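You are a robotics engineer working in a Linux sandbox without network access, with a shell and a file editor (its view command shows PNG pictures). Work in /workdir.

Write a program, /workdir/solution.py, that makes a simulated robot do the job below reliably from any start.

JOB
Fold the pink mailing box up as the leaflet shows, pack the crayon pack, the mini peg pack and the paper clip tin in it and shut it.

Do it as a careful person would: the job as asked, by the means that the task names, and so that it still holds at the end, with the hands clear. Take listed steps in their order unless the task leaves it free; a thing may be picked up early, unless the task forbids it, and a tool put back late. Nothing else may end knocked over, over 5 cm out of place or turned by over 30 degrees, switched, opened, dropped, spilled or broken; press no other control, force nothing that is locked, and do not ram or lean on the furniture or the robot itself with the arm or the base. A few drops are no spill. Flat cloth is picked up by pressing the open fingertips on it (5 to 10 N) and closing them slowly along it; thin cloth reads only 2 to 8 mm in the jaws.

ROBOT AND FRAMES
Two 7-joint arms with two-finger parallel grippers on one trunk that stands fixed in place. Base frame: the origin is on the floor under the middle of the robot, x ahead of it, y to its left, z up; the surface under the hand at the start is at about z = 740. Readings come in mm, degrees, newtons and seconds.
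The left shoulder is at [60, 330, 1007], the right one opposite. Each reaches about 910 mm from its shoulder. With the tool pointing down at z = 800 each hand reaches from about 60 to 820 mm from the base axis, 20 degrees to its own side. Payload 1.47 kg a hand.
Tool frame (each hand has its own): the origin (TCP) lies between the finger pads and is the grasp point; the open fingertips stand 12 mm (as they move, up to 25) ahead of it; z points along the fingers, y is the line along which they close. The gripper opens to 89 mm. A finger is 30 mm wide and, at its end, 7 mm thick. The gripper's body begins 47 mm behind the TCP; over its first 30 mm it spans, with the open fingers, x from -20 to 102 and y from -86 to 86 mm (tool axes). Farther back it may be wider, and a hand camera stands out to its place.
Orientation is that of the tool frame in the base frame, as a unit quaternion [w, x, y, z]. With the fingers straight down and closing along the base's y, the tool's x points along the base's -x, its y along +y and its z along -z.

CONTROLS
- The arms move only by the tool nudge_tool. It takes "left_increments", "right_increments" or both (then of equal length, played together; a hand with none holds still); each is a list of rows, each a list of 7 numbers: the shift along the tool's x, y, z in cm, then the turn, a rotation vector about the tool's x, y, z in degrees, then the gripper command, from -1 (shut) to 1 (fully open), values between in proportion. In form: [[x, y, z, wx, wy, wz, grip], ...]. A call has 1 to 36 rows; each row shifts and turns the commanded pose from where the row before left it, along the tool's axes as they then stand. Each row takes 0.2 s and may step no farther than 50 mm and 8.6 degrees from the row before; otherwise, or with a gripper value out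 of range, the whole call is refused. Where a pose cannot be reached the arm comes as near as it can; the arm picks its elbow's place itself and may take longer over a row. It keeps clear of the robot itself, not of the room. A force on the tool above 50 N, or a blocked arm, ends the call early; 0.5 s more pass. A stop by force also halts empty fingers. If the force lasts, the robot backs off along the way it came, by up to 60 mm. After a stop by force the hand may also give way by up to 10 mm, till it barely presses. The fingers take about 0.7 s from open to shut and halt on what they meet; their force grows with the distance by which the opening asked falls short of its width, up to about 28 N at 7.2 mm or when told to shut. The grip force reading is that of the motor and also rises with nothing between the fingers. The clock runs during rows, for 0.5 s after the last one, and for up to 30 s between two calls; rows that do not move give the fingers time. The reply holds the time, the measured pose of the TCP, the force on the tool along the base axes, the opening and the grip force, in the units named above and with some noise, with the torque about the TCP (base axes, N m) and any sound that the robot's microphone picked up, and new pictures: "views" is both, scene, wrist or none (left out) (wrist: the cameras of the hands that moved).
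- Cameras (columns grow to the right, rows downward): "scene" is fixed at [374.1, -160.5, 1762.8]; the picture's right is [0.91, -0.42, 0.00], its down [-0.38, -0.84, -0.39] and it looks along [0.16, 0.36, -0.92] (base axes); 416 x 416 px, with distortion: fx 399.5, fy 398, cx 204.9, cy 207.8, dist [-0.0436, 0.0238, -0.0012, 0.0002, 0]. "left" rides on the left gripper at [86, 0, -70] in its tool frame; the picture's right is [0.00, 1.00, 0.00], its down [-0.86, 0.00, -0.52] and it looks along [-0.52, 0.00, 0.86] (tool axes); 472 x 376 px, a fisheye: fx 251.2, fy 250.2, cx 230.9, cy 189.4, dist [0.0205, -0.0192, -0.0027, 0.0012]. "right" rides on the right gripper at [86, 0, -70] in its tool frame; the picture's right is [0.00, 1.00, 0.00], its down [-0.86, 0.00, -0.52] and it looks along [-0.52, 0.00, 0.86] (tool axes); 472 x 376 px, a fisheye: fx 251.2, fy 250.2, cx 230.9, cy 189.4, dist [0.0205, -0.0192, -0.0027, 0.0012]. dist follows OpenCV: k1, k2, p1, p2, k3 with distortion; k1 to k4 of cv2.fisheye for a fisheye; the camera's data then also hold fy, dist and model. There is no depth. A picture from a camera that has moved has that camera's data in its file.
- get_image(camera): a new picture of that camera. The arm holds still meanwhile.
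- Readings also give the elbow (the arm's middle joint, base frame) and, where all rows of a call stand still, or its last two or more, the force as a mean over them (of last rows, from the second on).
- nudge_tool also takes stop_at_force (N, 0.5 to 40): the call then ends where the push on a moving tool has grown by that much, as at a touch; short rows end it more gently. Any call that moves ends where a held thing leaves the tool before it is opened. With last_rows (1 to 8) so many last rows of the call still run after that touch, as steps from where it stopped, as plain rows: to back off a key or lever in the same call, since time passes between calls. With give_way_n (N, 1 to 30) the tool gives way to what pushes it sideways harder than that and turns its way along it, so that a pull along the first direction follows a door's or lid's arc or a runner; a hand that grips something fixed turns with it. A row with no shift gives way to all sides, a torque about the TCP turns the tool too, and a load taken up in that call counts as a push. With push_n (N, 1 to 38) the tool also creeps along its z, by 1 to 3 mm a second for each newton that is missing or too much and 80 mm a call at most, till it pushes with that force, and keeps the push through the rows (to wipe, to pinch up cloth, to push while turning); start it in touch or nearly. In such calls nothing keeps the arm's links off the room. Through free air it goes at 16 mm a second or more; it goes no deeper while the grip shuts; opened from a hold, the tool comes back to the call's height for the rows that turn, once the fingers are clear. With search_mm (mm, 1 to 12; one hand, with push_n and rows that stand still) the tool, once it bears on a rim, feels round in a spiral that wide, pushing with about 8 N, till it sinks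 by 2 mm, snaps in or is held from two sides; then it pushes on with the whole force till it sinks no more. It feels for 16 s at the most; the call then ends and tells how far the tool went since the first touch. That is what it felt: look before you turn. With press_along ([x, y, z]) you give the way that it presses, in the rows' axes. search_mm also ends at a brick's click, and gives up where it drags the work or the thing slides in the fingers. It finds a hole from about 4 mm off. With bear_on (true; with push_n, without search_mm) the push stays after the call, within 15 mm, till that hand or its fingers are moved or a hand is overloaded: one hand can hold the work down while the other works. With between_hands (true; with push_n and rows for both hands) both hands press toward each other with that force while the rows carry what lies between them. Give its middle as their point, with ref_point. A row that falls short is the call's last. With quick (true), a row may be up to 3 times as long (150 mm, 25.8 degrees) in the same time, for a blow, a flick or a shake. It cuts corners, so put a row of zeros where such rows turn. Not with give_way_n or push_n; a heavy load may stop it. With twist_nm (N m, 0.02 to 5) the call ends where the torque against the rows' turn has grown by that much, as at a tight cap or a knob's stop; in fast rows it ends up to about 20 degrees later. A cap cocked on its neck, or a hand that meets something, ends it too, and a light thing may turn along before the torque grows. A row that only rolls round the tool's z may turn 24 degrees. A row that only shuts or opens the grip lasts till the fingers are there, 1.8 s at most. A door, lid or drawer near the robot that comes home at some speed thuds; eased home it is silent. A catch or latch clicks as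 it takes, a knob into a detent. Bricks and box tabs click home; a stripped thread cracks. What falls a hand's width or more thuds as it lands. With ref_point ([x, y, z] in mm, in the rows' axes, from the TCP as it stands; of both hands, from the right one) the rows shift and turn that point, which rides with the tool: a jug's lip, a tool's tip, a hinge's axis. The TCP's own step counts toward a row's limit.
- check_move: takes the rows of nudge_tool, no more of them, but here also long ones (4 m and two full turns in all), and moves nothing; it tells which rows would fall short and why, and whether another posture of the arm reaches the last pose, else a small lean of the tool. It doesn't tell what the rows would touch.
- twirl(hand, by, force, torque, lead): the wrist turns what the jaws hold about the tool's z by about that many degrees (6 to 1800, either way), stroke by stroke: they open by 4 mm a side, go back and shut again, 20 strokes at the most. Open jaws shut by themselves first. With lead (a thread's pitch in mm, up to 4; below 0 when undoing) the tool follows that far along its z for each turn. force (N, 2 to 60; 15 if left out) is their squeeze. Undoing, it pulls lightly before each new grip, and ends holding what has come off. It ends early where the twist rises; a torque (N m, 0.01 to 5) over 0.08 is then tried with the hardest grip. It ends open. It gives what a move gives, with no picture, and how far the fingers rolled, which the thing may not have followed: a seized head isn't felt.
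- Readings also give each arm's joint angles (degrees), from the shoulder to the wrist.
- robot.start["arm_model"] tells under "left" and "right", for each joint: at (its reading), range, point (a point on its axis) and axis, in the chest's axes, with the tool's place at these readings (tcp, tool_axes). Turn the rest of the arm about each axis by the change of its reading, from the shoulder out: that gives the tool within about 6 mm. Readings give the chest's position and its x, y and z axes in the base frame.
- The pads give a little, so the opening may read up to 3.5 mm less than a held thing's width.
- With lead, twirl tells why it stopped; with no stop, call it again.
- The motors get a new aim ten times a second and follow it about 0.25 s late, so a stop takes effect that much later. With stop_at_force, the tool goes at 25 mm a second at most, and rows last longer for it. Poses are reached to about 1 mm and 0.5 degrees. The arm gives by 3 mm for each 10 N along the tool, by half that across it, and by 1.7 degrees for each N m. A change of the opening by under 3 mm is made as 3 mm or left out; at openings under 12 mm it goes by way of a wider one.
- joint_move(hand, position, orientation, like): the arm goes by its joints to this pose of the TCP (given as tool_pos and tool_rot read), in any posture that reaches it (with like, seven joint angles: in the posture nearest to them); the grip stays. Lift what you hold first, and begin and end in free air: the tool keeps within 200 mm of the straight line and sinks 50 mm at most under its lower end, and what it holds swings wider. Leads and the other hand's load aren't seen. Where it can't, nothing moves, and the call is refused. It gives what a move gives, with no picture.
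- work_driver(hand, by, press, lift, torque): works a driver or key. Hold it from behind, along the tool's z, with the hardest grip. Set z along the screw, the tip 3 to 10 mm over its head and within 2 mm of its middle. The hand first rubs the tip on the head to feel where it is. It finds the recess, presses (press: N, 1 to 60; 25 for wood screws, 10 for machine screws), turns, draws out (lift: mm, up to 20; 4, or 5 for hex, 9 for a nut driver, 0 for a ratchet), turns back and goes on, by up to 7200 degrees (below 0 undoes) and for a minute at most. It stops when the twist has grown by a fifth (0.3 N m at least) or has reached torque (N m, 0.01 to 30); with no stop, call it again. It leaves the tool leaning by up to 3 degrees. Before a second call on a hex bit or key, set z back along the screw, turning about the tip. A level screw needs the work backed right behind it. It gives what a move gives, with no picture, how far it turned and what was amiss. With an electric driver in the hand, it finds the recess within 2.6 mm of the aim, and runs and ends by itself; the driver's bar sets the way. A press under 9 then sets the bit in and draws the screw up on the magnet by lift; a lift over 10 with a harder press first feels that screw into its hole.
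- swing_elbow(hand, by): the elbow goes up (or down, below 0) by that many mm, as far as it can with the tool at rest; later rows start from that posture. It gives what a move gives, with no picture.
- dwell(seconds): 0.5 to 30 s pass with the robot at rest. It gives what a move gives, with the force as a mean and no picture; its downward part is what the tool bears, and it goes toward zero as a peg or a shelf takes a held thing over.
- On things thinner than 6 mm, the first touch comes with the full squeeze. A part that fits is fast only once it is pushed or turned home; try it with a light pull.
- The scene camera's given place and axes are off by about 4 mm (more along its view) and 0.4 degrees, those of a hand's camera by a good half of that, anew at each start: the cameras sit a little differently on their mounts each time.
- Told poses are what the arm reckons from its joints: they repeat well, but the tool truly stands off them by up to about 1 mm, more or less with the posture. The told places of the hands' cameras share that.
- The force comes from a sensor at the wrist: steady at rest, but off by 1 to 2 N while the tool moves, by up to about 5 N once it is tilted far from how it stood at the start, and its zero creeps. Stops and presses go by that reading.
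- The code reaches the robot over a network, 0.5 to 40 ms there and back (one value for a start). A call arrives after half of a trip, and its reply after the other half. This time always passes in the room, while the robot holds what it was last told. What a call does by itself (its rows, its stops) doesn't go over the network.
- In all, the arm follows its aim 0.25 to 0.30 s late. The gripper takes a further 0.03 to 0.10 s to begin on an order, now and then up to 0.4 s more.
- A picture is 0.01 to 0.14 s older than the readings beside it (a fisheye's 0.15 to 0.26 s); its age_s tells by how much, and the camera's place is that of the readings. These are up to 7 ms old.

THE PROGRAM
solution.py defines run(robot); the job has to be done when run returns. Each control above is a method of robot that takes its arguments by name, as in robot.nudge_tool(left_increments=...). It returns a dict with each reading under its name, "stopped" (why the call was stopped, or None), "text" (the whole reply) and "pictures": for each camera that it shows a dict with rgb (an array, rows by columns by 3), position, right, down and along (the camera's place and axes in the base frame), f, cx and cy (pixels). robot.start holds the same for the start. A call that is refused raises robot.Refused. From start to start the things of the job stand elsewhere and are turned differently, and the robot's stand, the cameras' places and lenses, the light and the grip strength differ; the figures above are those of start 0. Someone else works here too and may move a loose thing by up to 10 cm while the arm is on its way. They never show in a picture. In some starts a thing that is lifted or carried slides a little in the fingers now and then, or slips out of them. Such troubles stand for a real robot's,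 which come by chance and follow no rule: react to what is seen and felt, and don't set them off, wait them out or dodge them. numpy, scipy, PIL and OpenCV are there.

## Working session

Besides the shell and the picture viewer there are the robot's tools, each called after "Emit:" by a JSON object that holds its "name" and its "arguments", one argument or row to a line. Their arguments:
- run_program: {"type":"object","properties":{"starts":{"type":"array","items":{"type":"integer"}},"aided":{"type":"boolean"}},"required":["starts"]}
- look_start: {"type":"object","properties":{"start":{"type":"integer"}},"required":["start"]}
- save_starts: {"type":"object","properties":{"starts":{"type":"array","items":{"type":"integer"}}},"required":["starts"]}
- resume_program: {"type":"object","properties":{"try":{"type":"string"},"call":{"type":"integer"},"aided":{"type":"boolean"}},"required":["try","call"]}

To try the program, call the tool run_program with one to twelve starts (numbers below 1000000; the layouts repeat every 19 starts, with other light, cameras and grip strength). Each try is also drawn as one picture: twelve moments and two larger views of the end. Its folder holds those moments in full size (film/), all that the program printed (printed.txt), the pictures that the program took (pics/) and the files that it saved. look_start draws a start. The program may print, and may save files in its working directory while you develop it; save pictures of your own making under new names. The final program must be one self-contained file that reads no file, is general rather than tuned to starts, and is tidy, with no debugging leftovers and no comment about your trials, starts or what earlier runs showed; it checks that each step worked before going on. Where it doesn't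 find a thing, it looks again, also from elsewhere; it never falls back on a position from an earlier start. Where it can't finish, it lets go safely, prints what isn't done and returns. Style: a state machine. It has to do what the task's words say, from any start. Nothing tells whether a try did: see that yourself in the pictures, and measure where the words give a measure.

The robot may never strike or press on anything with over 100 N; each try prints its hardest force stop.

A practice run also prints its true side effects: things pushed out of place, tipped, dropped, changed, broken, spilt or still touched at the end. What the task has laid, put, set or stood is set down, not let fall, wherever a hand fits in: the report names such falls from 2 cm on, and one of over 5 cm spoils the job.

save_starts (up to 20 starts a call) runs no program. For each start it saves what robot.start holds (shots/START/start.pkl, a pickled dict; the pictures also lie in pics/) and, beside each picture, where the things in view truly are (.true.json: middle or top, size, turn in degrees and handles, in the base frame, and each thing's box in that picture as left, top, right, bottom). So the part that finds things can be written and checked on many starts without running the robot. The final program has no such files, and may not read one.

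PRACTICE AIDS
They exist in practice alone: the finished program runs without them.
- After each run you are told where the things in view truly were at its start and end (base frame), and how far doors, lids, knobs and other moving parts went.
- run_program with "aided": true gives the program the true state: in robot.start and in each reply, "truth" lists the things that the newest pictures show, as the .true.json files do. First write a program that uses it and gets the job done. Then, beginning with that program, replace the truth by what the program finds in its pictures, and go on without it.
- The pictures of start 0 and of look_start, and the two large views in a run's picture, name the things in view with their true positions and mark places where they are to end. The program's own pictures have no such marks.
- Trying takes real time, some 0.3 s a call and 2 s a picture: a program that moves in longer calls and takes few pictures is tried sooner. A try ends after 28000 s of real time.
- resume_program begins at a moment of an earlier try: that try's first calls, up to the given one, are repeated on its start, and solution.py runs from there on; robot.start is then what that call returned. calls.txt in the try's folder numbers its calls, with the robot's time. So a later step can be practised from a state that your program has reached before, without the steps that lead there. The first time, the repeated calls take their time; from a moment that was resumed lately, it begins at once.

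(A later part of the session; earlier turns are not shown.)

```bash
cd /workdir && sed -n 1,380p src/f_job.py
```

```text
# ------------------------------------------------------------------------------ hands at the box

VIEWS = ((450, 300, 1100), (400, 140, 940), (580, 200, 1100), (330, 400, 1050))
OWN_ROLL = {FRONT_HAND: 0, BACK_HAND: 180}
FLOOR_LOW, FLOOR_HIGH = vec(-53, -74), vec(48, 74)


class Worker:
    """What is known of the table, and the looks and moves that the steps of the job are made of."""

    def __init__(self, robot):
        self.arms = Arms(robot)
        self.box = self.leaflet = self.edge = self.carried = None
        self.angles, self.unsure, self.locked, self.holds = {}, set(), set(), {}
        self.things = [Thing('crayon pack', (92, 44), (82, 31), teal, 4),
                       Thing('mini peg pack', (62, 40), (55, 28.5), yellow, 51),
                       Thing('paper clip tin', (48, 48), (40, 40), purple, -47)]

    def relief(self, margin, without=None):
        points = [self.leaflet.world(LEAFLET_BOARD)]
        points += [thing.frame.world(thing.top + thing.floor * EZ) for thing in self.things if thing is not without]
        if without is not self.box:
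            points.append(face_points(self.box, self.angles))
        return Relief(np.vstack(points), margin)

    def unload(self, hand, by=30):
        """Ends a hold; the arm springs back before the fingers leave the card."""
        if self.holds.pop(hand, None):
            self.arms.arrive(hand, [(self.arms.aim[hand][0] + by * EZ, None)], step=10)

    def travel(self, hand, position, rot, width):
        """Takes the empty hand straight up, across above everything, and straight down to a pose."""
        self.unload(hand)
        start, relief = self.arms.aim[hand], self.relief(20)
        poses = glide(hand, start, (position, rot))
        top = max([TABLE + 100] + [p[2] + relief.lift(hand_corners(p, r, width)) + 20 for p, r in poses])
        way = [(vec(p[0], p[1], max(p[2], top)), r, width) for p, r in poses]
        self.arms.arrive(hand, [way[0][:2]] + way[1:] + [(position, rot)])

    def rest(self, hand):
        position = vec(430, 340 * SIDE[hand], TABLE + 220)
        if length(self.arms.aim[hand][0] - position) > 5:
            self.travel(hand, position, downward(70 * SIDE[hand]), 89)

    def overview(self, view=VIEWS[0]):
        """A picture by each hand from high over its side of the table."""
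        for hand in (FRONT_HAND, BACK_HAND):
            pose = vec(*view) * (1, SIDE[hand], 1), downward(90 * SIDE[hand])
            if self.box:
                self.travel(hand, *pose, 89)
            self.arms.unwind(hand, *pose)
            self.arms.arrive(hand, [(None, None, 89)])
        return [self.arms.look(hand) for hand in OTHER]

    def spot_things(self, pictures, things):
        """Finds these things anywhere on the table; tells whether all were there."""
        found = [max((find_thing(picture, thing, (550, 0), 600) for picture in pictures), key=lambda f: f[1])
                 for thing in things]
        for thing, (frame, score) in zip(things, found):
            if score > 0.2:
                thing.frame, thing.floor = frame, CARD * self.over_bottom(frame)
        return all(score > 0.2 for _, score in found)

    def over_bottom(self, frame):
        return bool(self.box and (np.abs(self.box.local(frame.origin)[:2]) < (HALF_DEPTH, HALF_WIDTH)).all())

    def middle_of_edge(self, name):
        (rot, shift), panel = place_panels(self.box, self.angles)[name], PANELS[name]
        return rot @ (panel.hinge + panel.reach * panel.out) + shift

    def expect(self, angles):
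        """Notes where these creases should come to rest; the next look finds out where they did."""
        self.angles.update(angles)
        self.unsure.update(angles)

    def measure(self, pictures, searches=(8, 4, 2), cameras=()):
        """Brings the box's place and its creases up to date."""
        box, angles = self.box, dict(self.angles)
        if self.unsure:
            steady = set(PANELS).difference(*map(family, self.unsure))
            box = fit_box(pictures, box, angles, steady, searches=searches)[0]
        for name in [name for name in PANELS if name in self.unsure]:
            angles[name] = crease_angle(pictures, box, angles, name, 110 if 'ear' in name or 'wing' in name else 92)
        box, angles, agreeing = fit_box(pictures, box, angles, PANELS, sorted(set(angles) - self.locked), cameras, searches)
        if agreeing < 30:
            raise Trouble('the box is not where it was')
        self.box, self.angles, self.unsure = box, angles, set()

    def locate(self, headings):
        """Looks over the whole table for the box and for the things that are not yet packed."""
        pictures, loose, found = [], [thing for thing in self.things if not thing.packed], False
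        for view in VIEWS:
            pictures += self.overview(view)
            box = None if found else find_box(pictures, self.angles, self.box.angle + np.array(headings))
            if box:
                self.box, found = box, True
                self.measure(pictures, (14, 7, 3))
            if found and not self.spot_things(pictures, loose):
                self.travel(FRONT_HAND, *self.box.pose((-30, 0, 200), downward(0)), 89)
                pictures.append(self.arms.look(FRONT_HAND))
            if found and self.spot_things(pictures, loose):
                return
        raise Trouble('the box or a thing to pack is not to be seen')

    def inspect(self, hand, x, z=150, searches=(8, 4, 2)):
        """Looks at the box from one of its ends."""
        self.travel(hand, *self.box.pose((x, 0, z), downward(OWN_ROLL[hand])), 89)
        self.measure([self.arms.look(each) for each in OTHER], searches)

    def circle(self, hand):
        """Pictures of the blank by one hand, from three sides."""
        self.rest(OTHER[hand])
        way, pictures = (self.box.world(BLANK_MIDDLE / 2) - SHOULDER[hand]) * (1, 1, 0), []
        spot = SHOULDER[hand] + way * min(1, 590 / length(way))
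        for swerve, height in ((-110, 130), (0, 240), (110, 130)):
            self.travel(hand, vec(*spot[:2], TABLE + height), downward(azimuth(way) + swerve), 89)
            pictures.append(self.arms.look(hand))
        return pictures

    def look_round(self):
        """With both hands free, looks at the folded box from its front and from one side."""
        self.rest(BACK_HAND)
        pictures = []
        for point, roll in (((60, 0, 170), 0), ((20, 70, 170), 90)):
            self.travel(FRONT_HAND, *self.box.pose(point, downward(roll)), 89)
            pictures.append(self.arms.look(FRONT_HAND))
        self.measure(pictures, (12, 6, 3))

    def need(self, name, least, most=180):
        if not least <= self.angles[name] <= most:
            raise Trouble('the %s stands at %.0f degrees' % (name, self.angles[name]))

    def touch_down(self, hand, position, above=7):
        """Lowers the hand gently on to what should lie at this height."""
        self.arms.move(hand, [(position + above * EZ, None)])
        if not self.arms.move(hand, [(position - 8 * EZ, None)], step=3, stop_at_force=3):
            raise Trouble('the %s hand meets nothing' % hand)

    def hold(self, hand, point, rot, force=30):
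        """Bears down on the card with shut fingertips, and keeps doing so."""
        if self.holds.get(hand) != point:
            position, rot = pressing(self.box, point, rot)
            self.travel(hand, position + 25 * EZ, rot, 0)
            self.touch_down(hand, position)
            self.arms.push(hand, [STILL] * 5, force, -EZ, bear_on=True)
            self.holds[hand] = point
            if self.arms.force(hand)[2] < force / 2:
                raise Trouble('the %s hand slips off the card' % hand)

    def scoop(self, fold, top=52, force=10):
        """Presses a finger against a flat panel's edge, lifts it by that, and slips under it."""
        arms, hand, reach = self.arms, fold.hand, fold.panel.reach
        position, rot, width = fold.beside(self.box)
        self.travel(hand, position + 25 * EZ, rot, width)
        self.touch_down(hand, position, 5)

        def ray(angle):
            return self.box.axes @ fold.panel.ray(angle)

        arms.push(hand, [(arms.aim[hand][0] - EZ, None)] + [STILL] * 6, 7, -ray(0))
        for first in np.arange(3) * top / 3:
            centre = arms.aim[hand][0] - reach * ray(first)
            arc = [(centre + reach * ray(angle), None) for angle in first + np.arange(1, 7) * top / 18]
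            arms.push(hand, arc, force, -ray(first + top / 6))
        arms.arrive(hand, [(arms.aim[hand][0] + 20 * ray(top - 15), None)], step=10)
        arms.move(hand, [fold.beyond(self.box, 25), fold.beyond(self.box, 6)], step=10, angle=6)

    def bend(self, fold, top, seconds):
        """Folds a panel to `top`, keeps it there for a while and lets it spring back gently."""
        arms, hand, now = self.arms, fold.hand, self.angles.get(fold.name, 0)
        self.expect({fold.name: SPRING * top})
        if now < 20:
            self.scoop(fold)
        else:
            self.travel(hand, *fold.beyond(self.box, max(now - 25, 6)))
        first, back = max(now - 25, 22), max(50, 0.45 * top)
        arms.move(hand, [fold.bending(self.box, angle) for angle in [first, *steps(first, top, 9)]], step=8)
        arms.wait(seconds)
        way = [fold.bending(self.box, angle) for angle in steps(top, back, 14)]
        arms.move(hand, way + [fold.bending(self.box, back, -12)], step=14)

    def bend_ear(self, end, sign, top):
        """Sweeps an ear in round its upright crease with the shut fingers."""
        hand = FRONT_HAND if end > 0 else BACK_HAND
        rot = downward(OWN_ROLL[hand], azimuth((end, sign)), 24)
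        corners = np.array(list(product((-15, 15), (-6.2, 6.2), (0,)))) @ rot.T

        def pose(angle):
            ray, ahead = (vec(end * cos(a), -sign * sin(a), 0) for a in (angle, angle + 90))
            crease = vec(end * EAR_HINGE, sign * (HALF_WIDTH + 3), np.interp(angle, (20, 70), (13, 22)))
            point = crease + np.interp(angle, (0, 90), (40, 38)) * ray - (CARD / 2 + (corners @ ahead).max()) * ahead
            return self.box.pose(point, rot, (0, 0, tip(0)))

        first = self.angles.get(ear(end, sign), 0) - 25
        self.expect({ear(end, sign): SPRING * top})
        self.travel(hand, *pose(first), 0)
        self.arms.move(hand, [pose(angle) for angle in steps(first, top, 8)], step=10)
        self.arms.wait(5)
        self.arms.move(hand, [pose(angle) for angle in steps(top, 60, 12)], step=12)

    def close_look(self, hand, thing, height=None):
        """Finds a thing near where it is thought to be; gives how far off it was."""
        height = thing.floor + THING_HEIGHT if height is None else height
        frame, score = find_thing(self.arms.look(hand), thing, thing.frame.origin, 130, height)
        if score < 0.2:
            raise Trouble('the %s is not where it was' % thing.name)
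        turned = 0 if thing.round else abs(wrap(frame.angle - thing.frame.angle, 180))
        miss = length(frame.origin - thing.frame.origin) + turned
        thing.frame = Frame(*frame.origin[:2], thing.frame.angle + wrap(frame.angle - thing.frame.angle, 180) * (turned > 0))
        return miss

    def parking(self, thing, hand, frames):
        others = [other for other in self.things if other is not thing]
        return Frame(*plan_parking(thing, hand, others, frames, self.leaflet, self.edge)[:2], thing.frame.angle)

    def lies_still(self, hand, thing, position, rot, width):
        """Brings the hand over a thing and tells whether that is still where it was thought to be."""
        self.rest(OTHER[hand])
        self.travel(hand, position + 75 * EZ, rot, width)
        return self.close_look(hand, thing) < 12

    def draw_near(self, thing):
        """Slides a thing that cannot be gripped to a free spot, with the fingertips on its top."""
        hand, (position, rot) = plan_pull(thing, self.relief(5, thing))
        before = thing.frame.origin
        if self.lies_still(hand, thing, position, rot, 60):
            position, goal = position + thing.frame.origin - before, self.parking(thing, hand, [self.box])
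            self.arms.arrive(hand, [(position + 30 * EZ, rot, 0), STILL, STILL])
            self.touch_down(hand, position)
            way = [STILL] * 4 + [(self.arms.aim[hand][0] + goal.origin - thing.frame.origin, None)]
            self.arms.push(hand, way, 6, -EZ, step=12)
            self.arms.arrive(hand, [(self.arms.aim[hand][0] + 75 * EZ, None), (None, None, 60), STILL], step=20)
            thing.frame = goal
            self.close_look(hand, thing)

    def pick_up(self, thing, rolls):
        """Grips a thing, once it lies still and within reach, with one of these rolls of the hand."""
        for _ in range(6):
            grasp = plan_grasp(thing, self.relief(5, thing), rolls)
            if not grasp:
                self.draw_near(thing)
            elif self.lies_still(grasp.hand, thing, *grasp.pose(thing.frame, thing.floor), grasp.opening):
                break
        else:
            raise Trouble('the %s cannot be gripped' % thing.name)
        position, rot = grasp.pose(thing.frame, thing.floor)
        self.arms.arrive(grasp.hand, [(position + 60 * EZ, rot), (position + 25 * EZ, rot)])
        if self.arms.move(grasp.hand, [(position, rot)], step=5, stop_at_force=5):
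            raise Trouble('the fingers land on the %s' % thing.name)
        self.carried = grasp
        if abs(self.arms.grip(grasp.hand, grasp.width - 10) - grasp.width + 1) > 4:
            raise Trouble('the %s is not in the fingers' % thing.name)
        return grasp

    def carry(self, grasp, goal, height):
        """Carries the thing to `height` over `goal`, on a way that keeps it low and over the table."""
        hand, thing, relief = grasp.hand, grasp.thing, self.relief(10, grasp.thing)
        start, end = grasp.pose(thing.frame, 12), grasp.pose(goal, 12)
        bottom = (thing.frame.world(thing.top - (THING_HEIGHT - 12) * EZ) - start[0]) @ start[1]
        load = np.vstack([hand_corners(np.zeros(3), np.eye(3), grasp.width), bottom])
        options = []
        for via in [None] + [self.box.world((x, y, start[0][2] - TABLE)) for x in (-230, -130, 0) for y in (170, -170)]:
            poses = glide(hand, start, end, via, 15)
            lifts = np.array([max(relief.lift(load @ rot.T + position) + 8, 0) for position, rot in poses])
            lifts = np.max([np.r_[lifts[0], lifts[:-1]], lifts, np.r_[lifts[1:], lifts[-1]]], 0)
            way = [(position + lift * EZ, rot) for (position, rot), lift in zip(poses, lifts)]
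            astray = sum(min(ease(hand, *pose), self.edge.local(pose[0])[0] - 50) < -5 for pose in way)
            options.append((np.mean(lifts + 20) * length(np.diff([p for p, _ in poses], axis=0)).sum() + 1e4 * astray, way))
        way = min(options, key=lambda option: option[0])[1]
        self.arms.arrive(hand, way + [grasp.pose(goal, height)], step=20, carrying=True)
        thing.frame = goal

    def set_down(self, grasp, goal, floor):
        """Sees how the thing sits in the fingers, lowers it on to `goal` and lets go."""
        hand, thing = grasp.hand, grasp.thing
        self.close_look(hand, thing, self.arms.pose(hand)[0][2] - grasp.pose(goal, 0)[0][2] + THING_HEIGHT)
        aim = goal.moved(*(goal.origin - thing.frame.origin)[:2], goal.angle - thing.frame.angle)
        position, rot = grasp.pose(aim, floor)
        self.arms.arrive(hand, [(vec(*position[:2], self.arms.aim[hand][0][2]), rot), (position + 24 * EZ, rot)],
                         step=20, carrying=True)
        self.arms.move(hand, [(position - 6 * EZ, rot)], step=3, stop_at_force=3, carrying=True)
        self.release(grasp)
        thing.frame, thing.floor = goal, floor
        self.arms.arrive(hand, [(position + 80 * EZ, rot)], step=20)
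        self.close_look(hand, thing)

    def release(self, grasp):
        self.arms.grip(grasp.hand, grasp.width + 12)
        self.carried = None

    def put_aside(self, thing, frames):
        """Moves a thing to a spot within easy reach that these frames of the blank leave free."""
        grasp = self.pick_up(thing, range(0, 360, 30 if thing.round else 90 if thing.size[0] < 70 else 180))
        goal = self.parking(thing, grasp.hand, frames)
        self.carry(grasp, goal, 25)
        self.set_down(grasp, goal, 0)

    def let_go(self):
        """Sets down what is carried, frees both hands and takes them up."""
        if self.carried:
            hand = self.carried.hand
            if self.arms.width(hand) > self.carried.width - 5:
                self.arms.shift(hand, (TABLE + 20 - self.arms.aim[hand][0][2]) * EZ, step=4, stop_at_force=3)
            self.release(self.carried)
        for hand in sorted(OTHER, key=lambda each: each in self.holds):
            if hand not in self.holds and 1.5 < self.arms.width(hand) < 25:
                self.arms.grip(hand, 36)
            self.arms.shift(hand, max(TABLE + 110 - self.arms.aim[hand][0][2], 0) * EZ, step=10)
        self.holds.clear()


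# -------------------------------------------------------------------------------- state machine

# The states that can be begun anew after a failure, in their order.
TASKS = {'survey': 'find the blank and the things', 'fold_first_side': 'fold the first side up',
         'drag_blank': 'bring the blank within reach',
         'fold_sides': 'fold the second side up', 'fold_front_ears': 'fold the front ears in',
         'fold_back_ears': 'fold the back ears in', 'raise_front': 'raise the front wall',
         'roll_front': 'roll the front wall over and lock it', 'fold_wings': 'fold the wings and the flap',
         'raise_back': 'raise the back wall', 'pack': 'pack the things', 'lower_lid': 'shut the lid',
         'finish': 'take the hands away'}
TRIES = 5
LOCKED = {side(1): 89, side(-1): 89, ear(1, 1): 90, ear(1, -1): 90, 'front wall': 90, 'wall top': 82, 'inner wall': 98}
# About where the creases spring back to when one of these tasks is broken off.
SPRUNG = {'roll_front': {'front wall': 52, 'wall top': 25, 'inner wall': 65},
          'lower_lid': {'back wall': 60, 'lid': 45, 'flap': 52}}


class Job(Worker):
    """Each state is a method: it does one step, checks it, and names the state that follows."""

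    task = 'survey'

    def survey(self):
        pictures = self.overview(VIEWS[0])
        for view in VIEWS[1:]:
            pictures += self.overview(view)
            high = [picture for picture in pictures if picture.eye[2] > 1100]
            (leaflet, seen), (edge, sharp), box = find_leaflet(high), find_table_edge(high), find_box(pictures, {})
            if box and seen > 0.05 and sharp > 0.2 and self.spot_things(pictures, self.things):
                self.box, self.leaflet, self.edge = box, leaflet, edge
                self.measure(pictures, searches=(14, 7, 3))
                return 'calibrate'
        raise Trouble('the blank, the leaflet or a thing to pack is not to be seen')

    def calibrate(self):
        """Learns how the cameras sit on the hands, from views of the blank with the wrists turned."""
        pictures = self.circle(FRONT_HAND) + self.circle(BACK_HAND)
        self.measure(pictures, (12, 6, 3, 2), list(self.arms.cameras.values()))
        return 'fold_first_side'

    def work_place(self):
        """Where the box is folded: with room for the fingers toward the table's edge and the leaflet."""
        nearest = max(self.edge.world((0, y, 0))[0] for y in (-250, 250)) + 160
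        farthest = self.leaflet.world(LEAFLET_FOOTPRINT)[:, 0].min() - 185
        return Frame(max(min(460, farthest), nearest), -40, WORK_ANGLE)

    def fold_first_side(self):
        if max(self.angles.get(side(sign), 0) for sign in (1, -1)) > 65:
            return 'drag_blank'
        fold, (point, rot) = plan_first_side(self.box, self.relief(10, self.box), self.edge)
        holder = OTHER[fold.hand]
        self.rest(fold.hand)
        self.travel(holder, *pressing(self.box, vec(*point) + 110 * EZ, rot), 89)
        self.measure([self.arms.look(hand) for hand in OTHER], searches=(12, 6, 3))
        self.hold(holder, point, rot)
        view = fold.hinge + 70 * fold.panel.out + 140 * EZ, downward(lean_and_roll(fold.steep)[1])
        self.travel(fold.hand, *self.box.pose(*view), 89)
        self.measure([self.arms.look(hand) for hand in OTHER])
        self.bend(fold, SIDE_BEND, 6)
        self.measure(self.circle(holder), (12, 6, 3))
        self.need(fold.name, 65)
        return 'drag_blank'

    def drag_blank(self):
        arms, goal = self.arms, self.work_place()
        sign = max((1, -1), key=lambda s: self.angles.get(side(s), 0))
        there = length(self.box.origin - goal.origin) < 12 and abs(wrap(self.box.angle - goal.angle)) < 5
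        hand, roll, frames, count = plan_drag(self.box, goal, sign, self.leaflet, self.things, self.edge)
        for thing in self.things:
```

```bash
cd /workdir && sed -n 381,720p src/f_job.py
```

```text
            gaps = [blank_distance(frame.local(thing.frame.world(thing.top))).min() for frame in frames]
            if gaps[-1] < 22 or (not there and min(gaps) < min(10, gaps[0] - 1)):
                self.put_aside(thing, frames)
                return 'drag_blank'
        if there:
            return 'fold_sides'

        def pinch(frame, y=HALF_WIDTH, z=PINCH_HEIGHT):
            return frame.pose((0, sign * y, z), downward(roll), (0, 0, tip(0)))

        self.rest(OTHER[hand])
        self.travel(hand, *pinch(self.box, 30, 130), 89)
        self.measure([arms.look(each) for each in OTHER])
        self.travel(hand, *pinch(self.box, HALF_WIDTH + 8), 50)
        arms.move(hand, [(*pinch(self.box), 0)])
        if not 1 < arms.grip(hand, 0) < 7:
            raise Trouble('the side is not between the fingers')
        arms.arrive(hand, [pinch(frame) for frame in frames[1:count]], step=18, angle=5)
        arms.grip(hand, 44)
        self.box = frames[count - 1]
        self.locate(range(-30, 31, 3))
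        return 'drag_blank'

    def fold_sides(self):
        for sign in (1, -1):
            if self.angles.get(side(sign), 0) < 72:
                self.hold(BACK_HAND, (-35, -25 * sign, CARD), downward(180, 180, 18))
                self.inspect(FRONT_HAND, 130)
                self.bend(Fold(FRONT_HAND, side(sign), 30, 0), SIDE_BEND, 6)
                self.inspect(FRONT_HAND, 130)
                self.need(side(sign), 70)
        return 'fold_front_ears'

    def fold_ears(self, end):
        hand = FRONT_HAND if end > 0 else BACK_HAND
        self.rest(hand)
        self.hold(OTHER[hand], (-34 * end, 0, CARD), downward(OWN_ROLL[OTHER[hand]], 90 + 90 * end, 20))
        self.inspect(hand, 130 * end)
        for sign in (1, -1):
            if self.angles.get(ear(end, sign), 0) < 72:
                self.bend_ear(end, sign, EAR_BEND[end])
                self.inspect(hand, 130 * end)
                self.need(ear(end, sign), 70)

    def fold_front_ears(self):
        self.fold_ears(1)
        return 'fold_back_ears'

    def fold_back_ears(self):
        self.fold_ears(-1)
        return 'raise_front'

    def hold_from_behind(self):
        if BACK_HAND not in self.holds:
            self.rest(FRONT_HAND)
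        self.hold(BACK_HAND, (-34, 0, CARD), downward(180, 180, 25))
        self.inspect(FRONT_HAND, 130)

    def raise_front(self):
        """Stands the sides upright, then lifts the front wall by the inner wall's edge."""
        arms, hand = self.arms, FRONT_HAND
        self.hold_from_behind()
        for sign in (1, -1):
            outside, upright, off = (self.box.pose((0, sign * y, 36), downward(0), (0, 0, tip(0))) for y in (120, 98, 110))
            self.travel(hand, *outside, 0)
            arms.move(hand, [upright, STILL, off], step=6)
            self.angles[side(sign)] = 79
        self.inspect(hand, 130)
        fold, wall = Fold(hand, 'inner wall', 0, 90), PANELS['front wall']
        self.expect({'front wall': 46})
        self.scoop(fold, 58, 13)

        def lifting(front, inner):
            ray = wall.ray(front + inner)
            edge = wall.hinge + 60 * wall.ray(front) + 50.5 * ray + CARD / 2 * wall.ray(front + inner - 90)
            return fold.at(self.box, edge + 16 * (fold.slanted[:, 2] if front + inner < 66 else -ray))

        way = [lifting(0, 30), lifting(8, 38), lifting(16, 45)] + [lifting(a, 50) for a in steps(16, 88, 9)]
        arms.move(hand, way, step=8)
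        arms.wait(3)
        away = [fold.at(self.box, vec(135, 0, z)) for z in (100, 125)]
        arms.move(hand, [lifting(angle, 50) for angle in (70, 55, 40)] + away, step=12)
        self.angles.update({'wall top': 3, 'inner wall': 20})
        self.inspect(hand, 150, 190)
        self.need('front wall', 30)
        return 'roll_front'

    def press_back_ears(self):
        """Draws both sides upright by their back ears; that lowers the front ears out of the way."""
        stages = [(-65, 85, 89), *np.linspace((-65, 66, 89), (-60, 41, 62), 10)]
        poses = [(*self.box.pose((x, 0, z), downward(180, 180, 10), (0, 0, tip(width))), width) for x, z, width in stages]
        self.unload(BACK_HAND)
        self.arms.move(BACK_HAND, [self.box.pose((-40, 0, 85), downward(180, 180, 25), (0, 0, tip(0))), *poses[:2]])
        self.arms.move(BACK_HAND, poses[2:] + [STILL] * 2)

    def roll_front(self):
        """Rolls the inner wall over the ears and pinches the double wall."""
        arms, hand, wall = self.arms, FRONT_HAND, PANELS['front wall']

        def straddling(point, lean, width):
            rot = downward(90, 0, lean)
            return *self.box.pose((point[0], 28, point[2]), rot, fingertip(rot, width, -EX)), width

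        def rolling(angle, off=0):
            """A fingertip gives way to a push on its back, so the hand leans to take the card on its pad."""
            hinge = vec(np.interp(angle, (120, 200), (65, 62)), 0, np.interp(angle, (120, 200), (62, 59)))
            point = hinge + np.interp(angle, (120, 200), (41, 38)) * wall.ray(angle) + CARD / 2 * wall.ray(angle - 90)
            lean, outer = np.interp(angle, (130, 190, 240), (50, 22, 0)), np.interp(angle, (180, 200), (76, 70.5))
            return straddling(point + off * EX, lean, max(13, (outer - point[0]) / cos(lean)))

        if BACK_HAND not in self.holds:
            self.hold_from_behind()
        if self.angles['inner wall'] < 45:
            way = [straddling(wall.hinge + 97 * wall.ray(angle), 50, 50) for angle in range(38, 91, 13)]
            way += [rolling(angle) for angle in (125, 135, 145)]
        else:
            way = [rolling(155, 55)]
        self.travel(hand, *way[0])
        arms.move(hand, way + [rolling(angle) for angle in range(155, 186, 10)], step=8)
        self.press_back_ears()
        for angle in range(200, 271, 10):
            arms.move(hand, [rolling(angle)] * 2, step=4)
            for _ in range(6):
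                if arms.force(hand)[2] > 22:
                    arms.wait(1)
        if arms.width(hand) > 24:
            raise Trouble('the inner wall does not go down')
        arms.move(hand, [self.box.pose((EAR_HINGE, 28, 20), downward(90, 90, 20), (0, 0, tip(0)))], angle=5)
        arms.grip(hand, 8)
        return 'lock_front'

    def lock_front(self):
        """Presses on the top of the pinched wall till its tabs click into the bottom."""
        arms, hand = self.arms, BACK_HAND
        top, rot = self.box.pose((63, -42, 62), downward(180, -150, 22), (0, 0, tip(0)))
        arms.shift(hand, 45 * EZ, step=10)
        arms.arrive(hand, [(*self.box.pose((-40, -20, 85), downward(180, 180, 25), (0, 0, tip(0))), 0), STILL, STILL,
                           (top + 12 * EZ, rot)])
        arms.move(hand, [(top - 10 * EZ, rot)], step=3, stop_at_force=3)
        heard = ''
        for force in (12, 20, 28, 36, 38):
            if heard.count('click') < 2:
                arms.push(hand, [STILL] * 5, force, -EZ, bear_on=True)
                heard += arms.reply['text']
            if heard.count('click') < 2:
                arms.move(FRONT_HAND, [(arms.aim[FRONT_HAND][0] - 3.5 * EZ, None), STILL, STILL], step=2)
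                heard += arms.reply['text']
        arms.move(hand, [(top + 35 * EZ, rot)], step=10)
        arms.arrive(hand, [(self.box.world((-50, -40, 135)), rot)])
        arms.grip(FRONT_HAND, 40)
        self.angles.update(LOCKED)
        self.expect({'front wall': 90})
        self.look_round()
        self.need('front wall', 75)
        self.angles.update(LOCKED)
        self.locked = set(LOCKED)
        return 'fold_wings'

    def fold_wings(self):
        self.hold(FRONT_HAND, (-145, 0, CARD), downward(0, 0, 18))
        self.inspect(BACK_HAND, -290)
        for sign in (1, -1):
            if self.angles.get(wing(sign), 0) < 82:
                self.bend(Fold(BACK_HAND, wing(sign), -203, 180), 156, 6)
                self.inspect(BACK_HAND, -290)
                self.need(wing(sign), 78)
        self.bend(Fold(BACK_HAND, 'flap', 0, 90), 92, 0.5)
        self.inspect(BACK_HAND, -290)
        self.need('flap', 30)
        return 'raise_back'

    def hold_front_wall(self):
        self.hold(FRONT_HAND, (54, 0, RIM - 1.5), downward(90, 0, 55), 18)
        self.measure([self.arms.look(hand) for hand in OTHER])

    def raise_back(self):
        """Lifts the lid by its flap till the back wall stands, so that its crease stays open."""
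        arms, hand, wall = self.arms, BACK_HAND, PANELS['back wall']
        self.look_round()
        self.hold_front_wall()
        self.unsure.update(ear(-1, sign) for sign in (1, -1))
        self.inspect(hand, -130)
        for sign in (1, -1):
            if self.angles[ear(-1, sign)] < 87:
                self.bend_ear(-1, sign, 148)
        self.inspect(hand, -290)

        def pose(angle):
            rot = downward(90, 0, np.interp(angle, (0, 88), (-30, 42)))
            return self.box.pose(wall.hinge + (WALL + LID) * wall.ray(angle), rot, (0, 0, 47))

        position, rot = pose(0)
        edge = self.middle_of_edge('flap') - tip(26) * rot[:, 2]
        self.travel(hand, edge - 15 * rot[:, 2], rot, 26)
        arms.move(hand, [(edge + 6 * rot[:, 2], rot), (position, rot)], step=8)
        if not 1 < arms.grip(hand, 0) < 7:
            raise Trouble('the flap is not between the fingers')
        self.expect({'back wall': 45})
        arms.move(hand, [pose(angle) for angle in steps(0, 88, 8)], step=20)
        arms.wait(2)
        arms.move(hand, [pose(angle) for angle in steps(88, 50, 10)], step=20)
        arms.grip(hand, 40)
        arms.shift(hand, -50 * arms.aim[hand][1][:, 2])
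        self.look_round()
        self.need('back wall', 30)
        return 'pack'

    def pack(self):
        """Sets the things side by side in the box; the widest grip, on the crayon pack, comes first."""
        thing = next((thing for thing in self.things if not thing.packed), None)
        if thing is None:
            return 'lower_lid'

        grasp = self.pick_up(thing, range(0, 360, 30) if thing.round else (0, 180) if thing.size[0] > 70 else (90, 270))
        roll = OWN_ROLL[FRONT_HAND] if grasp.roll % 180 == 0 and not thing.round else 90
        berth = Frame(*self.box.world((-3, thing.berth, 0))[:2], self.box.angle + roll - grasp.roll)
        self.carry(grasp, berth, RIM + 12)
        self.set_down(grasp, berth, CARD)
        spots = self.box.local(thing.frame.world(thing.top))[:, :2]
        thing.packed = bool((spots > FLOOR_LOW).all() and (spots < FLOOR_HIGH).all())
        if not thing.packed:
            raise Trouble('the %s does not lie well in the box' % thing.name)
        return 'pack'

    def over_lid(self, gape):
        """The back hand's pose with one finger behind the back wall and the other on the lid."""
        x = -70 + 70 * cos(40)
        z = 55 + CARD / 2 / cos(gape) + (x + HALF_DEPTH) * np.tan(np.radians(gape))
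        return self.box.pose((x, 0, z), downward(90, 180, 40), (0, 35, tip(70)))

    def lower_lid(self):
        """Stands the back wall up and brings the lid down till it gapes a little."""
        arms, wall, slanted = self.arms, PANELS['back wall'], downward(90, 180, 40)
        self.look_round()
        self.hold_front_wall()

        def pushing(point, width):
            return *self.box.pose(point, slanted, (0, width / 2 + 6.2, tip(width))), width

        def raising(angle):
            edge = wall.hinge + (WALL + LID) * wall.ray(angle) + CARD / 2 * wall.ray(angle - 90)
            return pushing(edge + 20 * (slanted[:, 2] if angle < 50 else -wall.ray(angle)), 0)

        def lowering(angle, radius, width):
            return pushing(LID_HINGE + radius * wall.ray(90 + angle) + CARD / 2 * wall.ray(angle), width)

        first = min(self.angles['back wall'], 50) - 15
        self.travel(BACK_HAND, *pushing(wall.hinge + 200 * wall.ray(first), 0))
        arms.move(BACK_HAND, [raising(angle) for angle in [first, *steps(first, 90, 10)]], step=20)
        arms.move(BACK_HAND, [lowering(*stage) for stage in (
            (8, 95, 0), (16, 85, 0), (22, 75, 20), (28, 70, 45), (34, 66, 70), (40, 66, 70), (46, 64, 70),
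            (52, 62, 70), (58, 60, 70))], step=10)
        self.angles.update({'back wall': 90, 'lid': 58})
        if length(arms.force(BACK_HAND)) > 12:
            raise Trouble('the wings do not go into the box')
        return 'tuck_flap'

    def tuck_flap(self):
        """Bends the flap in over the front wall while the other hand lowers the lid."""
        arms, gape = self.arms, 26
        crease = LID_HINGE + LID * vec(cos(gape), 0, sin(gape))

        def tucking(angle, off=0):
            edge = crease + FLAP * vec(cos(angle), 0, -sin(angle)) + CARD / 2 * vec(sin(angle), 0, cos(angle))
            return self.box.pose((edge[0] + off, 0, max(59, edge[2] - 9)), downward(0), (-15, 0, tip(40)))

        self.unload(FRONT_HAND, 24)
        arms.shift(FRONT_HAND, self.box.axes @ vec(70, 0, 10))
        arms.move(BACK_HAND, [self.over_lid(30), self.over_lid(gape)], step=6)
        self.inspect(FRONT_HAND, 135, searches=(12, 6, 3))
        arms.move(FRONT_HAND, [(*tucking(10, 40), 40)])
        for depth in (53, 49, 45):
            arms.move(BACK_HAND, [self.over_lid(gape)], step=3)
            tucked = np.degrees(np.arccos((depth - CARD / 2 - crease[0]) / FLAP))
            if depth == 53:
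                arms.move(FRONT_HAND, [tucking(10, 12), tucking(10)], step=20)
                arms.move(FRONT_HAND, [tucking(angle) for angle in steps(10, tucked - 8, 8)], step=5)
            arms.move(FRONT_HAND, [tucking(tucked), STILL], step=5)
            arms.move(BACK_HAND, [self.over_lid(angle) for angle in (22, 18, 14)] + [STILL], step=3)
            if arms.force(BACK_HAND)[2] < 9:
                arms.shift(FRONT_HAND, self.box.axes @ vec(40, 0, 3), step=10)
                return 'press_lid'
        raise Trouble('the flap does not go in behind the front wall')

    def press_lid(self):
        arms = self.arms
        arms.move(BACK_HAND, [self.over_lid(gape) for gape in (8, 3)], step=3)
        arms.shift(BACK_HAND, -6 * EZ, step=2, stop_at_force=15)
        arms.wait(8)
        arms.shift(BACK_HAND, self.box.axes @ vec(-2, 0, 12), step=2)
        arms.shift(BACK_HAND, self.box.axes @ vec(-20, 0, 70), step=10)
        self.angles.update({name: 89 for name in ('back wall', 'flap', ear(-1, 1), ear(-1, -1), wing(1), wing(-1))})
        self.expect({'lid': 90})
        self.look_round()
        self.need('lid', 85)
        return 'finish'

    def finish(self):
        for hand in OTHER:
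            self.rest(hand)
        print('The box is folded, packed and shut.')

    def recover(self):
        """Frees the hands, looks where everything is now, and goes back to the step that failed."""
        self.let_go()
        if self.task in SPRUNG:
            self.angles.update(SPRUNG[self.task])
            self.unsure = set(SPRUNG[self.task]) - {'wall top', 'inner wall'}
        if self.task == 'survey':
            self.box = None
        else:
            self.locate(range(-180, 180, 3) if self.task in ('fold_first_side', 'drag_blank') else range(-45, 46, 3))
        return self.task


def run(robot):
    job, state, failures = Job(robot), 'survey', Counter()
    while state:
        job.task = state if state in TASKS else job.task
        try:
            state = getattr(job, state)()
        except (Trouble, robot.Refused) as trouble:
            print('Could not %s: %s.' % (TASKS[job.task], trouble))
            failures[job.task] += 1
            state = 'recover' if failures[job.task] < TRIES else None
    if failures[job.task] >= TRIES:
        with suppress(Trouble, robot.Refused):
            job.let_go()
        print('Not done: %s.' % ', '.join(list(TASKS.values())[list(TASKS).index(job.task):]))
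```

```bash
cd /workdir && cat src/z_debug.py mk.py dev/ed.py dev/lg.sh; ls dev; cat dev/vt.py dev/v1.py dev/ve.py; ls tries 2>/dev/null | tail -30; ls
```

```text
# ======== development harness (not part of the final program)
import pickle, time, traceback
np.set_printoptions(precision=1, suppress=True, linewidth=200)
TN = {'right side': side(1), 'left side': side(-1), 'right front ear': ear(1, 1), 'left front ear': ear(1, -1), 'right back ear': ear(-1, 1),
      'left back ear': ear(-1, -1), 'right lid wing': wing(1), 'left lid wing': wing(-1), 'lid flap': 'flap', 'lid': 'lid', 'back wall': 'back wall',
      'front wall': 'front wall', 'wall top': 'wall top', 'inner wall': 'inner wall'}
def ab(n): return ''.join(w[0] for w in n.split()).upper() + (n[-2] if n[-1] == '1' else '')
class Dev:
    truth = {}; fresh = set(); calls = 0; dumps = 0; job = None; log = None; clock = 0; state = ''; asked = []
def say(*a, loud=False):
    line = ' '.join(str(x) for x in (Dev.calls, *a))
    open('log.txt', 'a').write(line + '\n')
    if loud: print(line)
class Spy:
    def __init__(s, r):
        s.r = r; s.start = r.start; s.Refused = r.Refused; s.note(r.start)
    def note(s, rep):
        Dev.clock = rep.get('clock', Dev.clock)
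        if rep.get('truth'):
            Dev.fresh = set()
            for t in rep['truth']:
                n = t['name'].replace('pink mailing box ', ''); Dev.truth[n] = t; Dev.fresh.add(n)
        for l in rep['text'].split('\n'):
            if 'heard' in l: say('   ', l[:80])
        if rep.get('stopped') and 'as was asked' not in rep['stopped']: say('    STOP', rep['stopped'][:110], loud='left the tool' not in rep['stopped'])
        return rep
    def __getattr__(s, n):
        def f(**kw):
            Dev.calls += 1
            return s.note(getattr(s.r, n)(**kw))
        return f
def true_box():
    T = Dev.truth; t = T['pink mailing box']; c = vec(*t['centre'][:2]); th = t['yaw'] - 90
    ref = {'right side': (0, 86.5), 'left side': (0, -86.5), 'back wall': (-66.5, 0), 'front wall': (66.5, 0)}
    if abs(T.get('back wall', {}).get('now', 9)) < 1.5:
        ref['lid'] = (-120, 0)
        if abs(T.get('lid', {}).get('now', 9)) < 1.5: ref['lid flap'] = (-242, 0)
    P = [(ref[n], T[n]['pivot'][:2]) for n in ref if n in Dev.fresh] + [((0, 0), c)]
    if len(P) >= 3:
        A = np.array([p[0] for p in P], float); Q = np.array([p[1] for p in P], float); a = A - A.mean(0); q = Q - Q.mean(0)
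        th = np.degrees(np.arctan2((a[:, 0] * q[:, 1] - a[:, 1] * q[:, 0]).sum(), (a * q).sum()))
        c = Q.mean(0) - turn(th * EZ)[:2, :2] @ A.mean(0)
    return Frame(*c, th), {TN[n]: T[n]['now'] for n in TN if n in T}
def tangles(): return ' '.join('%s=%.0f' % (ab(n), a) for n, a in true_box()[1].items() if abs(a) > 1.5)
def pack_pic(p):
    return dict(data={k: (np.asarray(v) if k == 'rgb' else v) for k, v in p.data.items()}, hands=p.hands, mount=p.camera.mount.copy(), white=p.camera.white, cam=id(p.camera))
_pi = Picture.__init__
def _pinit(s, data, camera, hands):
    _pi(s, data, camera, hands); s.hands = hands
Picture.__init__ = _pinit
_measure = Worker.measure
def measure(s, pictures, *a, **kw):
    changed = set(s.unsure)
    before = (*s.box.origin[:2], s.box.angle), dict(s.angles); pics = [pack_pic(p) for p in pictures]; err = None
    try: _measure(s, pictures, *a, **kw)
    except Trouble as e: err = e
    Dev.dumps += 1
    if 'pink mailing box' in Dev.truth:
        tb, ta = true_box()
        if DUMP: pickle.dump(dict(pics=pics, locked=set(s.locked), before=before, changed=changed, args=(a[:1], {k: v for k, v in kw.items() if k != 'cameras'}), state=Dev.state, box=(*tb.origin[:2], tb.angle), angles=ta), open('m%02d.pkl' % Dev.dumps, 'wb'))
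        e = np.r_[tb.local(s.box.origin)[:2], wrap(s.box.angle - tb.angle)]
        bad = ['%s %.0f/%.0f' % (ab(n), s.angles.get(n, 0), v) for n, v in ta.items() if abs(s.angles.get(n, 0) - v) > 4 or n in changed]
        say(' m%02d' % Dev.dumps, 'err', e, 'moved', Frame(*before[0]).local(tb.origin)[:2], '%.1f' % wrap(tb.angle - before[0][2]), *bad, err or '')
        if CHEAT:
            s.box = tb; s.unsure = set(); s.angles = {n: v for n, v in ta.items() if abs(v) > 3 or n in s.angles}; return
    else:
        if DUMP: pickle.dump(dict(pics=pics, locked=set(s.locked), before=before, changed=changed, args=(a[:1], {k: v for k, v in kw.items() if k != 'cameras'}), state=Dev.state, box=(*s.box.origin[:2], s.box.angle), angles=dict(s.angles)), open('m%02d.pkl' % Dev.dumps, 'wb'))
        say(' m%02d' % Dev.dumps, s.box.origin[:2], '%.1f' % s.box.angle, *['%s=%.0f' % (ab(n), v) for n, v in s.angles.items()], err or '')
    if err: raise err
Worker.measure = measure
_cl = Worker.close_look
def close_look(s, hand, thing, *a, **kw):
    Dev.asked = []
    try: r = _cl(s, hand, thing, *a, **kw)
    finally:
        if DUMP and Dev.asked:
            p, th, around, span, *h = Dev.asked[-1][0]
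            pickle.dump(dict(pics=[pack_pic(p)], thing=th.name, around=around, span=span, height=h[0] if h else THING_HEIGHT, truth=Dev.truth.get(th.name) if th.name in Dev.fresh else None), open('t%03d.pkl' % Dev.calls, 'wb'))
    if thing.name in Dev.fresh:
        t = Dev.truth[thing.name]
        say('  look', thing.name[:6], 'miss %.0f score %.2f' % (r, Dev.asked[-1][1][1]), 'err', thing.frame.origin[:2] - t['centre'][:2], 0 if thing.round else round(wrap(thing.frame.angle - t['yaw'], 180)), 'in box', s.box.local(vec(*t['centre'])), 'tilt', t['tilt'])
    else: say('  look', thing.name[:6], 'miss %.0f score %.2f' % (r, Dev.asked[-1][1][1]), 'in box', s.box.local(thing.frame.origin)[:2])
    return r
_ft = find_thing
def find_thing(*a):
    r = _ft(*a); Dev.asked.append((a, r)); return r
Worker.close_look = close_look
_move = Arms.move
def move(s, hand, way, step=48, angle=8.4, **kw):
    tr = s.divide(hand, way, step, angle); o = OTHER[hand]; B = (*s.pose(o), s.width(o))
    near = [x for x in tr[::3] + tr[-1:] if length(x[0] - B[0]) < 200]
    if near and GAPS:
        g = min(hand_gap(x, B) for x in near)
        if g < 8: say('    GAP', hand, round(g))
    r = _move(s, hand, way, step, angle, **kw)
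    off = length(s.pose(hand)[0] - tr[-1][0])
    if VERBOSE or (off > 6 and not r and 'push_n' not in kw and (length(s.force(hand)) > 8 or reach_left(hand, *tr[-1][:2]) < 30)) or (length(s.force(hand)) > 20 and 'push_n' not in kw):
        b = Dev.job.box or Frame(0, 0, 0)
        say('    ', hand[0], b.local(s.pose(hand)[0]), 'off %.0f' % off, 'F', s.force(hand) @ b.axes, 'w', s.width(hand), tangles() if VERBOSE and 'pink mailing box' in Dev.truth else '')
        if off > 6 and not r and "push_n" not in kw and length(s.force(hand)) < 8 and reach_left(hand, *tr[-1][:2]) < 30: say('       ', [int(x) for x in s.reply[hand + '_joint angles']], 'reach %.0f' % reach_left(hand, *tr[-1][:2]), s.reply['text'].split('clock')[0][:260].replace('\n', ' '))
    return r
Arms.move = move
def save_state(job):
    d = dict(box=job.box and (*job.box.origin[:2], job.box.angle), leaflet=job.leaflet and (*job.leaflet.origin[:2], job.leaflet.angle), edge=job.edge and (*job.edge.origin[:2], job.edge.angle),
             angles=job.angles, holds=job.holds, things=[(t.frame and (*t.frame.origin[:2], t.frame.angle), t.floor) for t in job.things], packed=[t.packed for t in job.things], task=job.task, unsure=sorted(job.unsure), locked=sorted(job.locked),
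             cams={h: (c.mount.tolist(), None if c.white is None else c.white.tolist()) for h, c in job.arms.cameras.items()},
             widths={h: job.arms.aim[h][2] for h in OTHER}, state=Dev.state, calls=Dev.calls, truth=Dev.truth)
    pickle.dump(d, open('s%03d.pkl' % Dev.calls, 'wb'))
def load_state(job, d):
    job.box, job.leaflet, job.edge = (Frame(*d[k]) if d[k] else None for k in ('box', 'leaflet', 'edge')); job.angles = d['angles']; job.holds = d['holds']
    for t, (f, fl) in zip(job.things, d['things']): t.frame, t.floor = f and Frame(*f), fl
    for t, p in zip(job.things, d.get('packed', ())): t.packed = p
    job.task = d.get('task', d['state']); job.unsure = set(d.get('unsure', ())); job.locked = set(d.get('locked', ()))
    for h, (m, w) in d['cams'].items():
        job.arms.cameras[h].mount = np.array(m); job.arms.cameras[h].white = w and np.array(w, np.float32); job.arms.aim[h] = (*job.arms.aim[h][:2], d['widths'][h])
    Dev.calls = d['calls']; Dev.truth = {**d['truth'], **Dev.truth}
class Halt(Exception): pass
def wrap_state(name):
    f = getattr(Job, name)
    def g(s):
        if RESUME and Dev.job is None:
            Dev.job = s; load_state(s, RESUME); return RESUME['state']
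        Dev.job = s; Dev.state = name
        if name == STOP_AT: raise Halt
        if DUMP: save_state(s)
        say('==', name, 't=%d' % Dev.clock, tangles() if 'pink mailing box' in Dev.truth else '')
        try: return f(s)
        except Trouble as e:
            say('TROUBLE', name, e)
            if HALT_ON_TROUBLE: raise Halt
            raise
    setattr(Job, name, g)
for _n in STATES: wrap_state(_n)
_run = run
def run(robot):
    try: _run(Spy(robot))
    except Halt: pass
    say('END', Dev.state, 't=%d' % Dev.clock, tangles() if 'pink mailing box' in Dev.truth else '', loud=True)
#!/usr/bin/env python3
"""mk.py [final] [KEY=value ...] [resume=run/sNNN] [extra=file]"""
import sys,pickle,py_compile,re
src=''.join(open('/workdir/src/%s.py'%f).read().rstrip('\n')+'\n\n\n' for f in ('a_head','b_model','c_vision','d_arms','e_plan','f_job')).rstrip('\n')+'\n'
if 'final' not in sys.argv:
    o=dict(CHEAT=0,DUMP=1,GAPS=1,VERBOSE=0,STOP_AT=None,HALT_ON_TROUBLE=0,RESUME=None); extra=''
    for a in sys.argv[1:]:
        k,v=a.split('=',1)
        if k=='resume': o['RESUME']=pickle.load(open('/workdir/runs/%s.pkl'%v,'rb'))
        elif k=='extra': extra+=open('/workdir/dev/'+v).read()
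        else: o[k]=int(v) if v.isdigit() else v
    o['STATES']=sorted(set(re.findall(r"return '(\w+)'",src))|{'survey','recover'})
    src+=''.join('%s = %s\n'%(k,re.sub(r'np\.float64\(([^)]*)\)',r'\1',repr(v))) for k,v in o.items())+extra+open('/workdir/src/z_debug.py').read()
open('/workdir/solution.py','w').write(src); py_compile.compile('/workdir/solution.py',doraise=True); print('built',len(src.split('\n')))
def sub(f,old,new,n=1):
    s=open(f).read(); assert s.count(old)>=1,(f,old); open(f,'w').write(s.replace(old,new,n))
def between(f,a,b,new):
    s=open(f).read(); i=s.index(a); j=s.index(b,i) if b else len(s); open(f,'w').write(s[:i]+new+s[j:])
A,B,V,D,P,J,Z=['/workdir/src/%s.py'%n for n in ('a_head','b_model','c_vision','d_arms','e_plan','f_job','z_debug')]
#!/bin/bash
# short log: lg.sh RUN [from-state]
for d in /workdir/runs/$1*; do echo "## ${d##*/}"; sed -n "/== ${2:-survey}/,\$p" $d/log.txt | grep -v 'left the tool' | sed -E 's/(== [a-z_]+ t=[0-9]+).*/\1/; s/ moved \[[^]]*\] [-0-9.]+//; s/ +/ /g' | cut -c1-130; done
cam.py
clear.py
e10.py
e11.py
e12.py
e13.py
e14.py
e15.py
e16.py
e17.py
e7.py
e8.py
e9.py
ed.py
fold2.py
kin.py
lay.py
lg.sh
lib0.py
lib1.py
lib2.py
lid.py
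mk.sh
old
pt.py
t.py
util.py
v1.py
v2.py
v3.py
vc.py
ve.py
vm.py
vo.py
vt.py
vt1.py
vt2.py
vt3.py
x1.py
x2.py
x3.py
x4.py
import glob,json,time,pickle,sys,os
for f in ('a_head','b_model','c_vision','d_arms','e_plan','f_job'): exec(open('/workdir/src/%s.py'%f).read())
np.set_printoptions(precision=1,suppress=True,linewidth=200)
def loadd(f):
    p=json.load(open(f[:-4]+'.json')); p['rgb']=cv2.cvtColor(cv2.imread(f),cv2.COLOR_BGR2RGB); return p
def save(n,im): cv2.imwrite('/workdir/v/'+n+'.png',cv2.cvtColor(im,cv2.COLOR_RGB2BGR))
def tile(ims,n):
    H=max(i.shape[0] for i in ims); Wd=max(i.shape[1] for i in ims)
    ims=[np.pad(i,((0,H-i.shape[0]),(0,Wd-i.shape[1]),(0,0))) for i in ims]
    while len(ims)%n: ims.append(ims[0]*0)
    return np.vstack([np.hstack(ims[r:r+n]) for r in range(0,len(ims),n)])
def mkpic(f,cam,w=89):
    d=loadd(f); r,dn,al=(np.array(d[k]) for k in ('right','down','along'))
    z=-0.5195*dn+0.8545*al; z/=length(z); x=np.cross(r,z); R=np.array([x,r,z]).T
    return Picture(d,cam,[(np.array(d['position'])-R@vec(86,0,-70),R,w)])
def truth_frame(T):
    t=T['pink mailing box']; c=vec(*t['centre'][:2])
    ref={'right side':(0,86.5),'left side':(0,-86.5),'back wall':(-66.5,0),'front wall':(66.5,0),'lid':(-120,0),'lid flap':(-242,0),'wall top':(120,0),'inner wall':(126.5,0)}
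    P=[(ref[n],T[n]['pivot'][:2]) for n in ref if n in T]+[((0,0),c)]
    A=np.array([p[0] for p in P],float); Q=np.array([p[1] for p in P],float); a=A-A.mean(0); q=Q-Q.mean(0)
    th=np.degrees(np.arctan2((a[:,0]*q[:,1]-a[:,1]*q[:,0]).sum(),(a*q).sum()))
    c=Q.mean(0)-turn(th*EZ)[:2,:2]@A.mean(0); return Frame(*c,th)
def err(f,t): return np.r_[t.local(f.origin)[:2],wrap(f.angle-t.angle)]
def dots(im,px,col,k=1):
    for p in px: cv2.circle(im,(int((p[0]+.5)*k),int((p[1]+.5)*k)),1,col,-1)
def loadm(f):
    d=pickle.load(open(f,'rb')); cams={}; pics=[]
    for p in d['pics']:
        if p['cam'] not in cams:
            c=cams[p['cam']]=Camera(); c.white=p['white']; c.mount=p['mount'].copy()
        pics.append(Picture(p['data'],cams[p['cam']],p['hands']))
    d['pictures']=pics; d['true']=Frame(*d['box']); return d
def ab(n): return ''.join(w[0] for w in n.split()).upper() + (n[-2] if n[-1] == '1' else '')
def overlay(pic,frame,angles,search=4,k=2):
    im=cv2.resize(np.asarray(pic.data['rgb']),None,fx=k,fy=k,interpolation=cv2.INTER_CUBIC)
    pl=place_panels(frame,angles)
    o,f,px,n=card_edges(pic,pl,list(PANELS)); dots(im,px,(0,255,0),k)
    o,f,px,n=match_edges(pic,pl,list(PANELS),search); dots(im,px,(0,120,255),k)
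    return im
exec(open('/workdir/dev/vt.py').read())
ims=[]
for f in sys.argv[1:]:
    d=loadm('/workdir/runs/'+f+'.pkl')
    for p in d['pictures']:
        n=len(card_edges(p,place_panels(d['true'],d['angles']),list(PANELS))[0])
        if n>15: ims.append(overlay(p,d['true'],d['angles'])[:620,80:860])
    print(f,[p.camera.mount for p in d['pictures']])
save('a',tile(ims,2))
exec(open('/workdir/dev/vt.py').read())
from multiprocessing import Pool
def one(f):
    d=loadm(f)
    if 'box' not in d: return None
    w=Worker.__new__(Worker); w.box=Frame(*d['before'][0]); w.angles=dict(d['before'][1]); w.unsure=set(d['changed']); w.locked=d.get('locked',set())
    a,kw=d['args']; t=time.time(); e=''
    s=kw.get('searches') or next((x for x in a if isinstance(x,tuple) and x and isinstance(x[0],int)),(8,4,2))
    try: w.measure(d['pictures'],s)
    except Trouble as x: e=str(x)
    bad=['%s %.0f/%.0f'%(ab(n),w.angles.get(n,0),v) for n,v in d['angles'].items() if abs(w.angles.get(n,0)-v)>4]
    return f.split('runs/')[1][:-4],d['state'],err(w.box,d['true']),bad,e,time.time()-t
if __name__=='__main__':
    fs=sorted(sum([glob.glob('/workdir/runs/'+p) for p in sys.argv[1].split(',')],[]))
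    R=[r for r in Pool(2).map(one,fs) if r]
    by={}
    for r in R: by.setdefault(r[1],[]).append(r)
    for s,rs in by.items():
        E=np.array([r[2] for r in rs]); print('%-16s n=%d mean'%(s,len(rs)),E.mean(0),'sd',E.std(0),'max',np.abs(E).max(0),'t %.1f'%np.mean([r[5] for r in rs]))
        for r in rs:
            if len(sys.argv)>2 and (np.abs(r[2][:2]).max()>3 or abs(r[2][2])>1.2 or r[3] or r[4]) and s not in ('survey',): print('     ',r[0],r[2],*r[3],r[4])
__pycache__
dev
mk.py
pics
runs
shots
solution.py
src
start0
v
```

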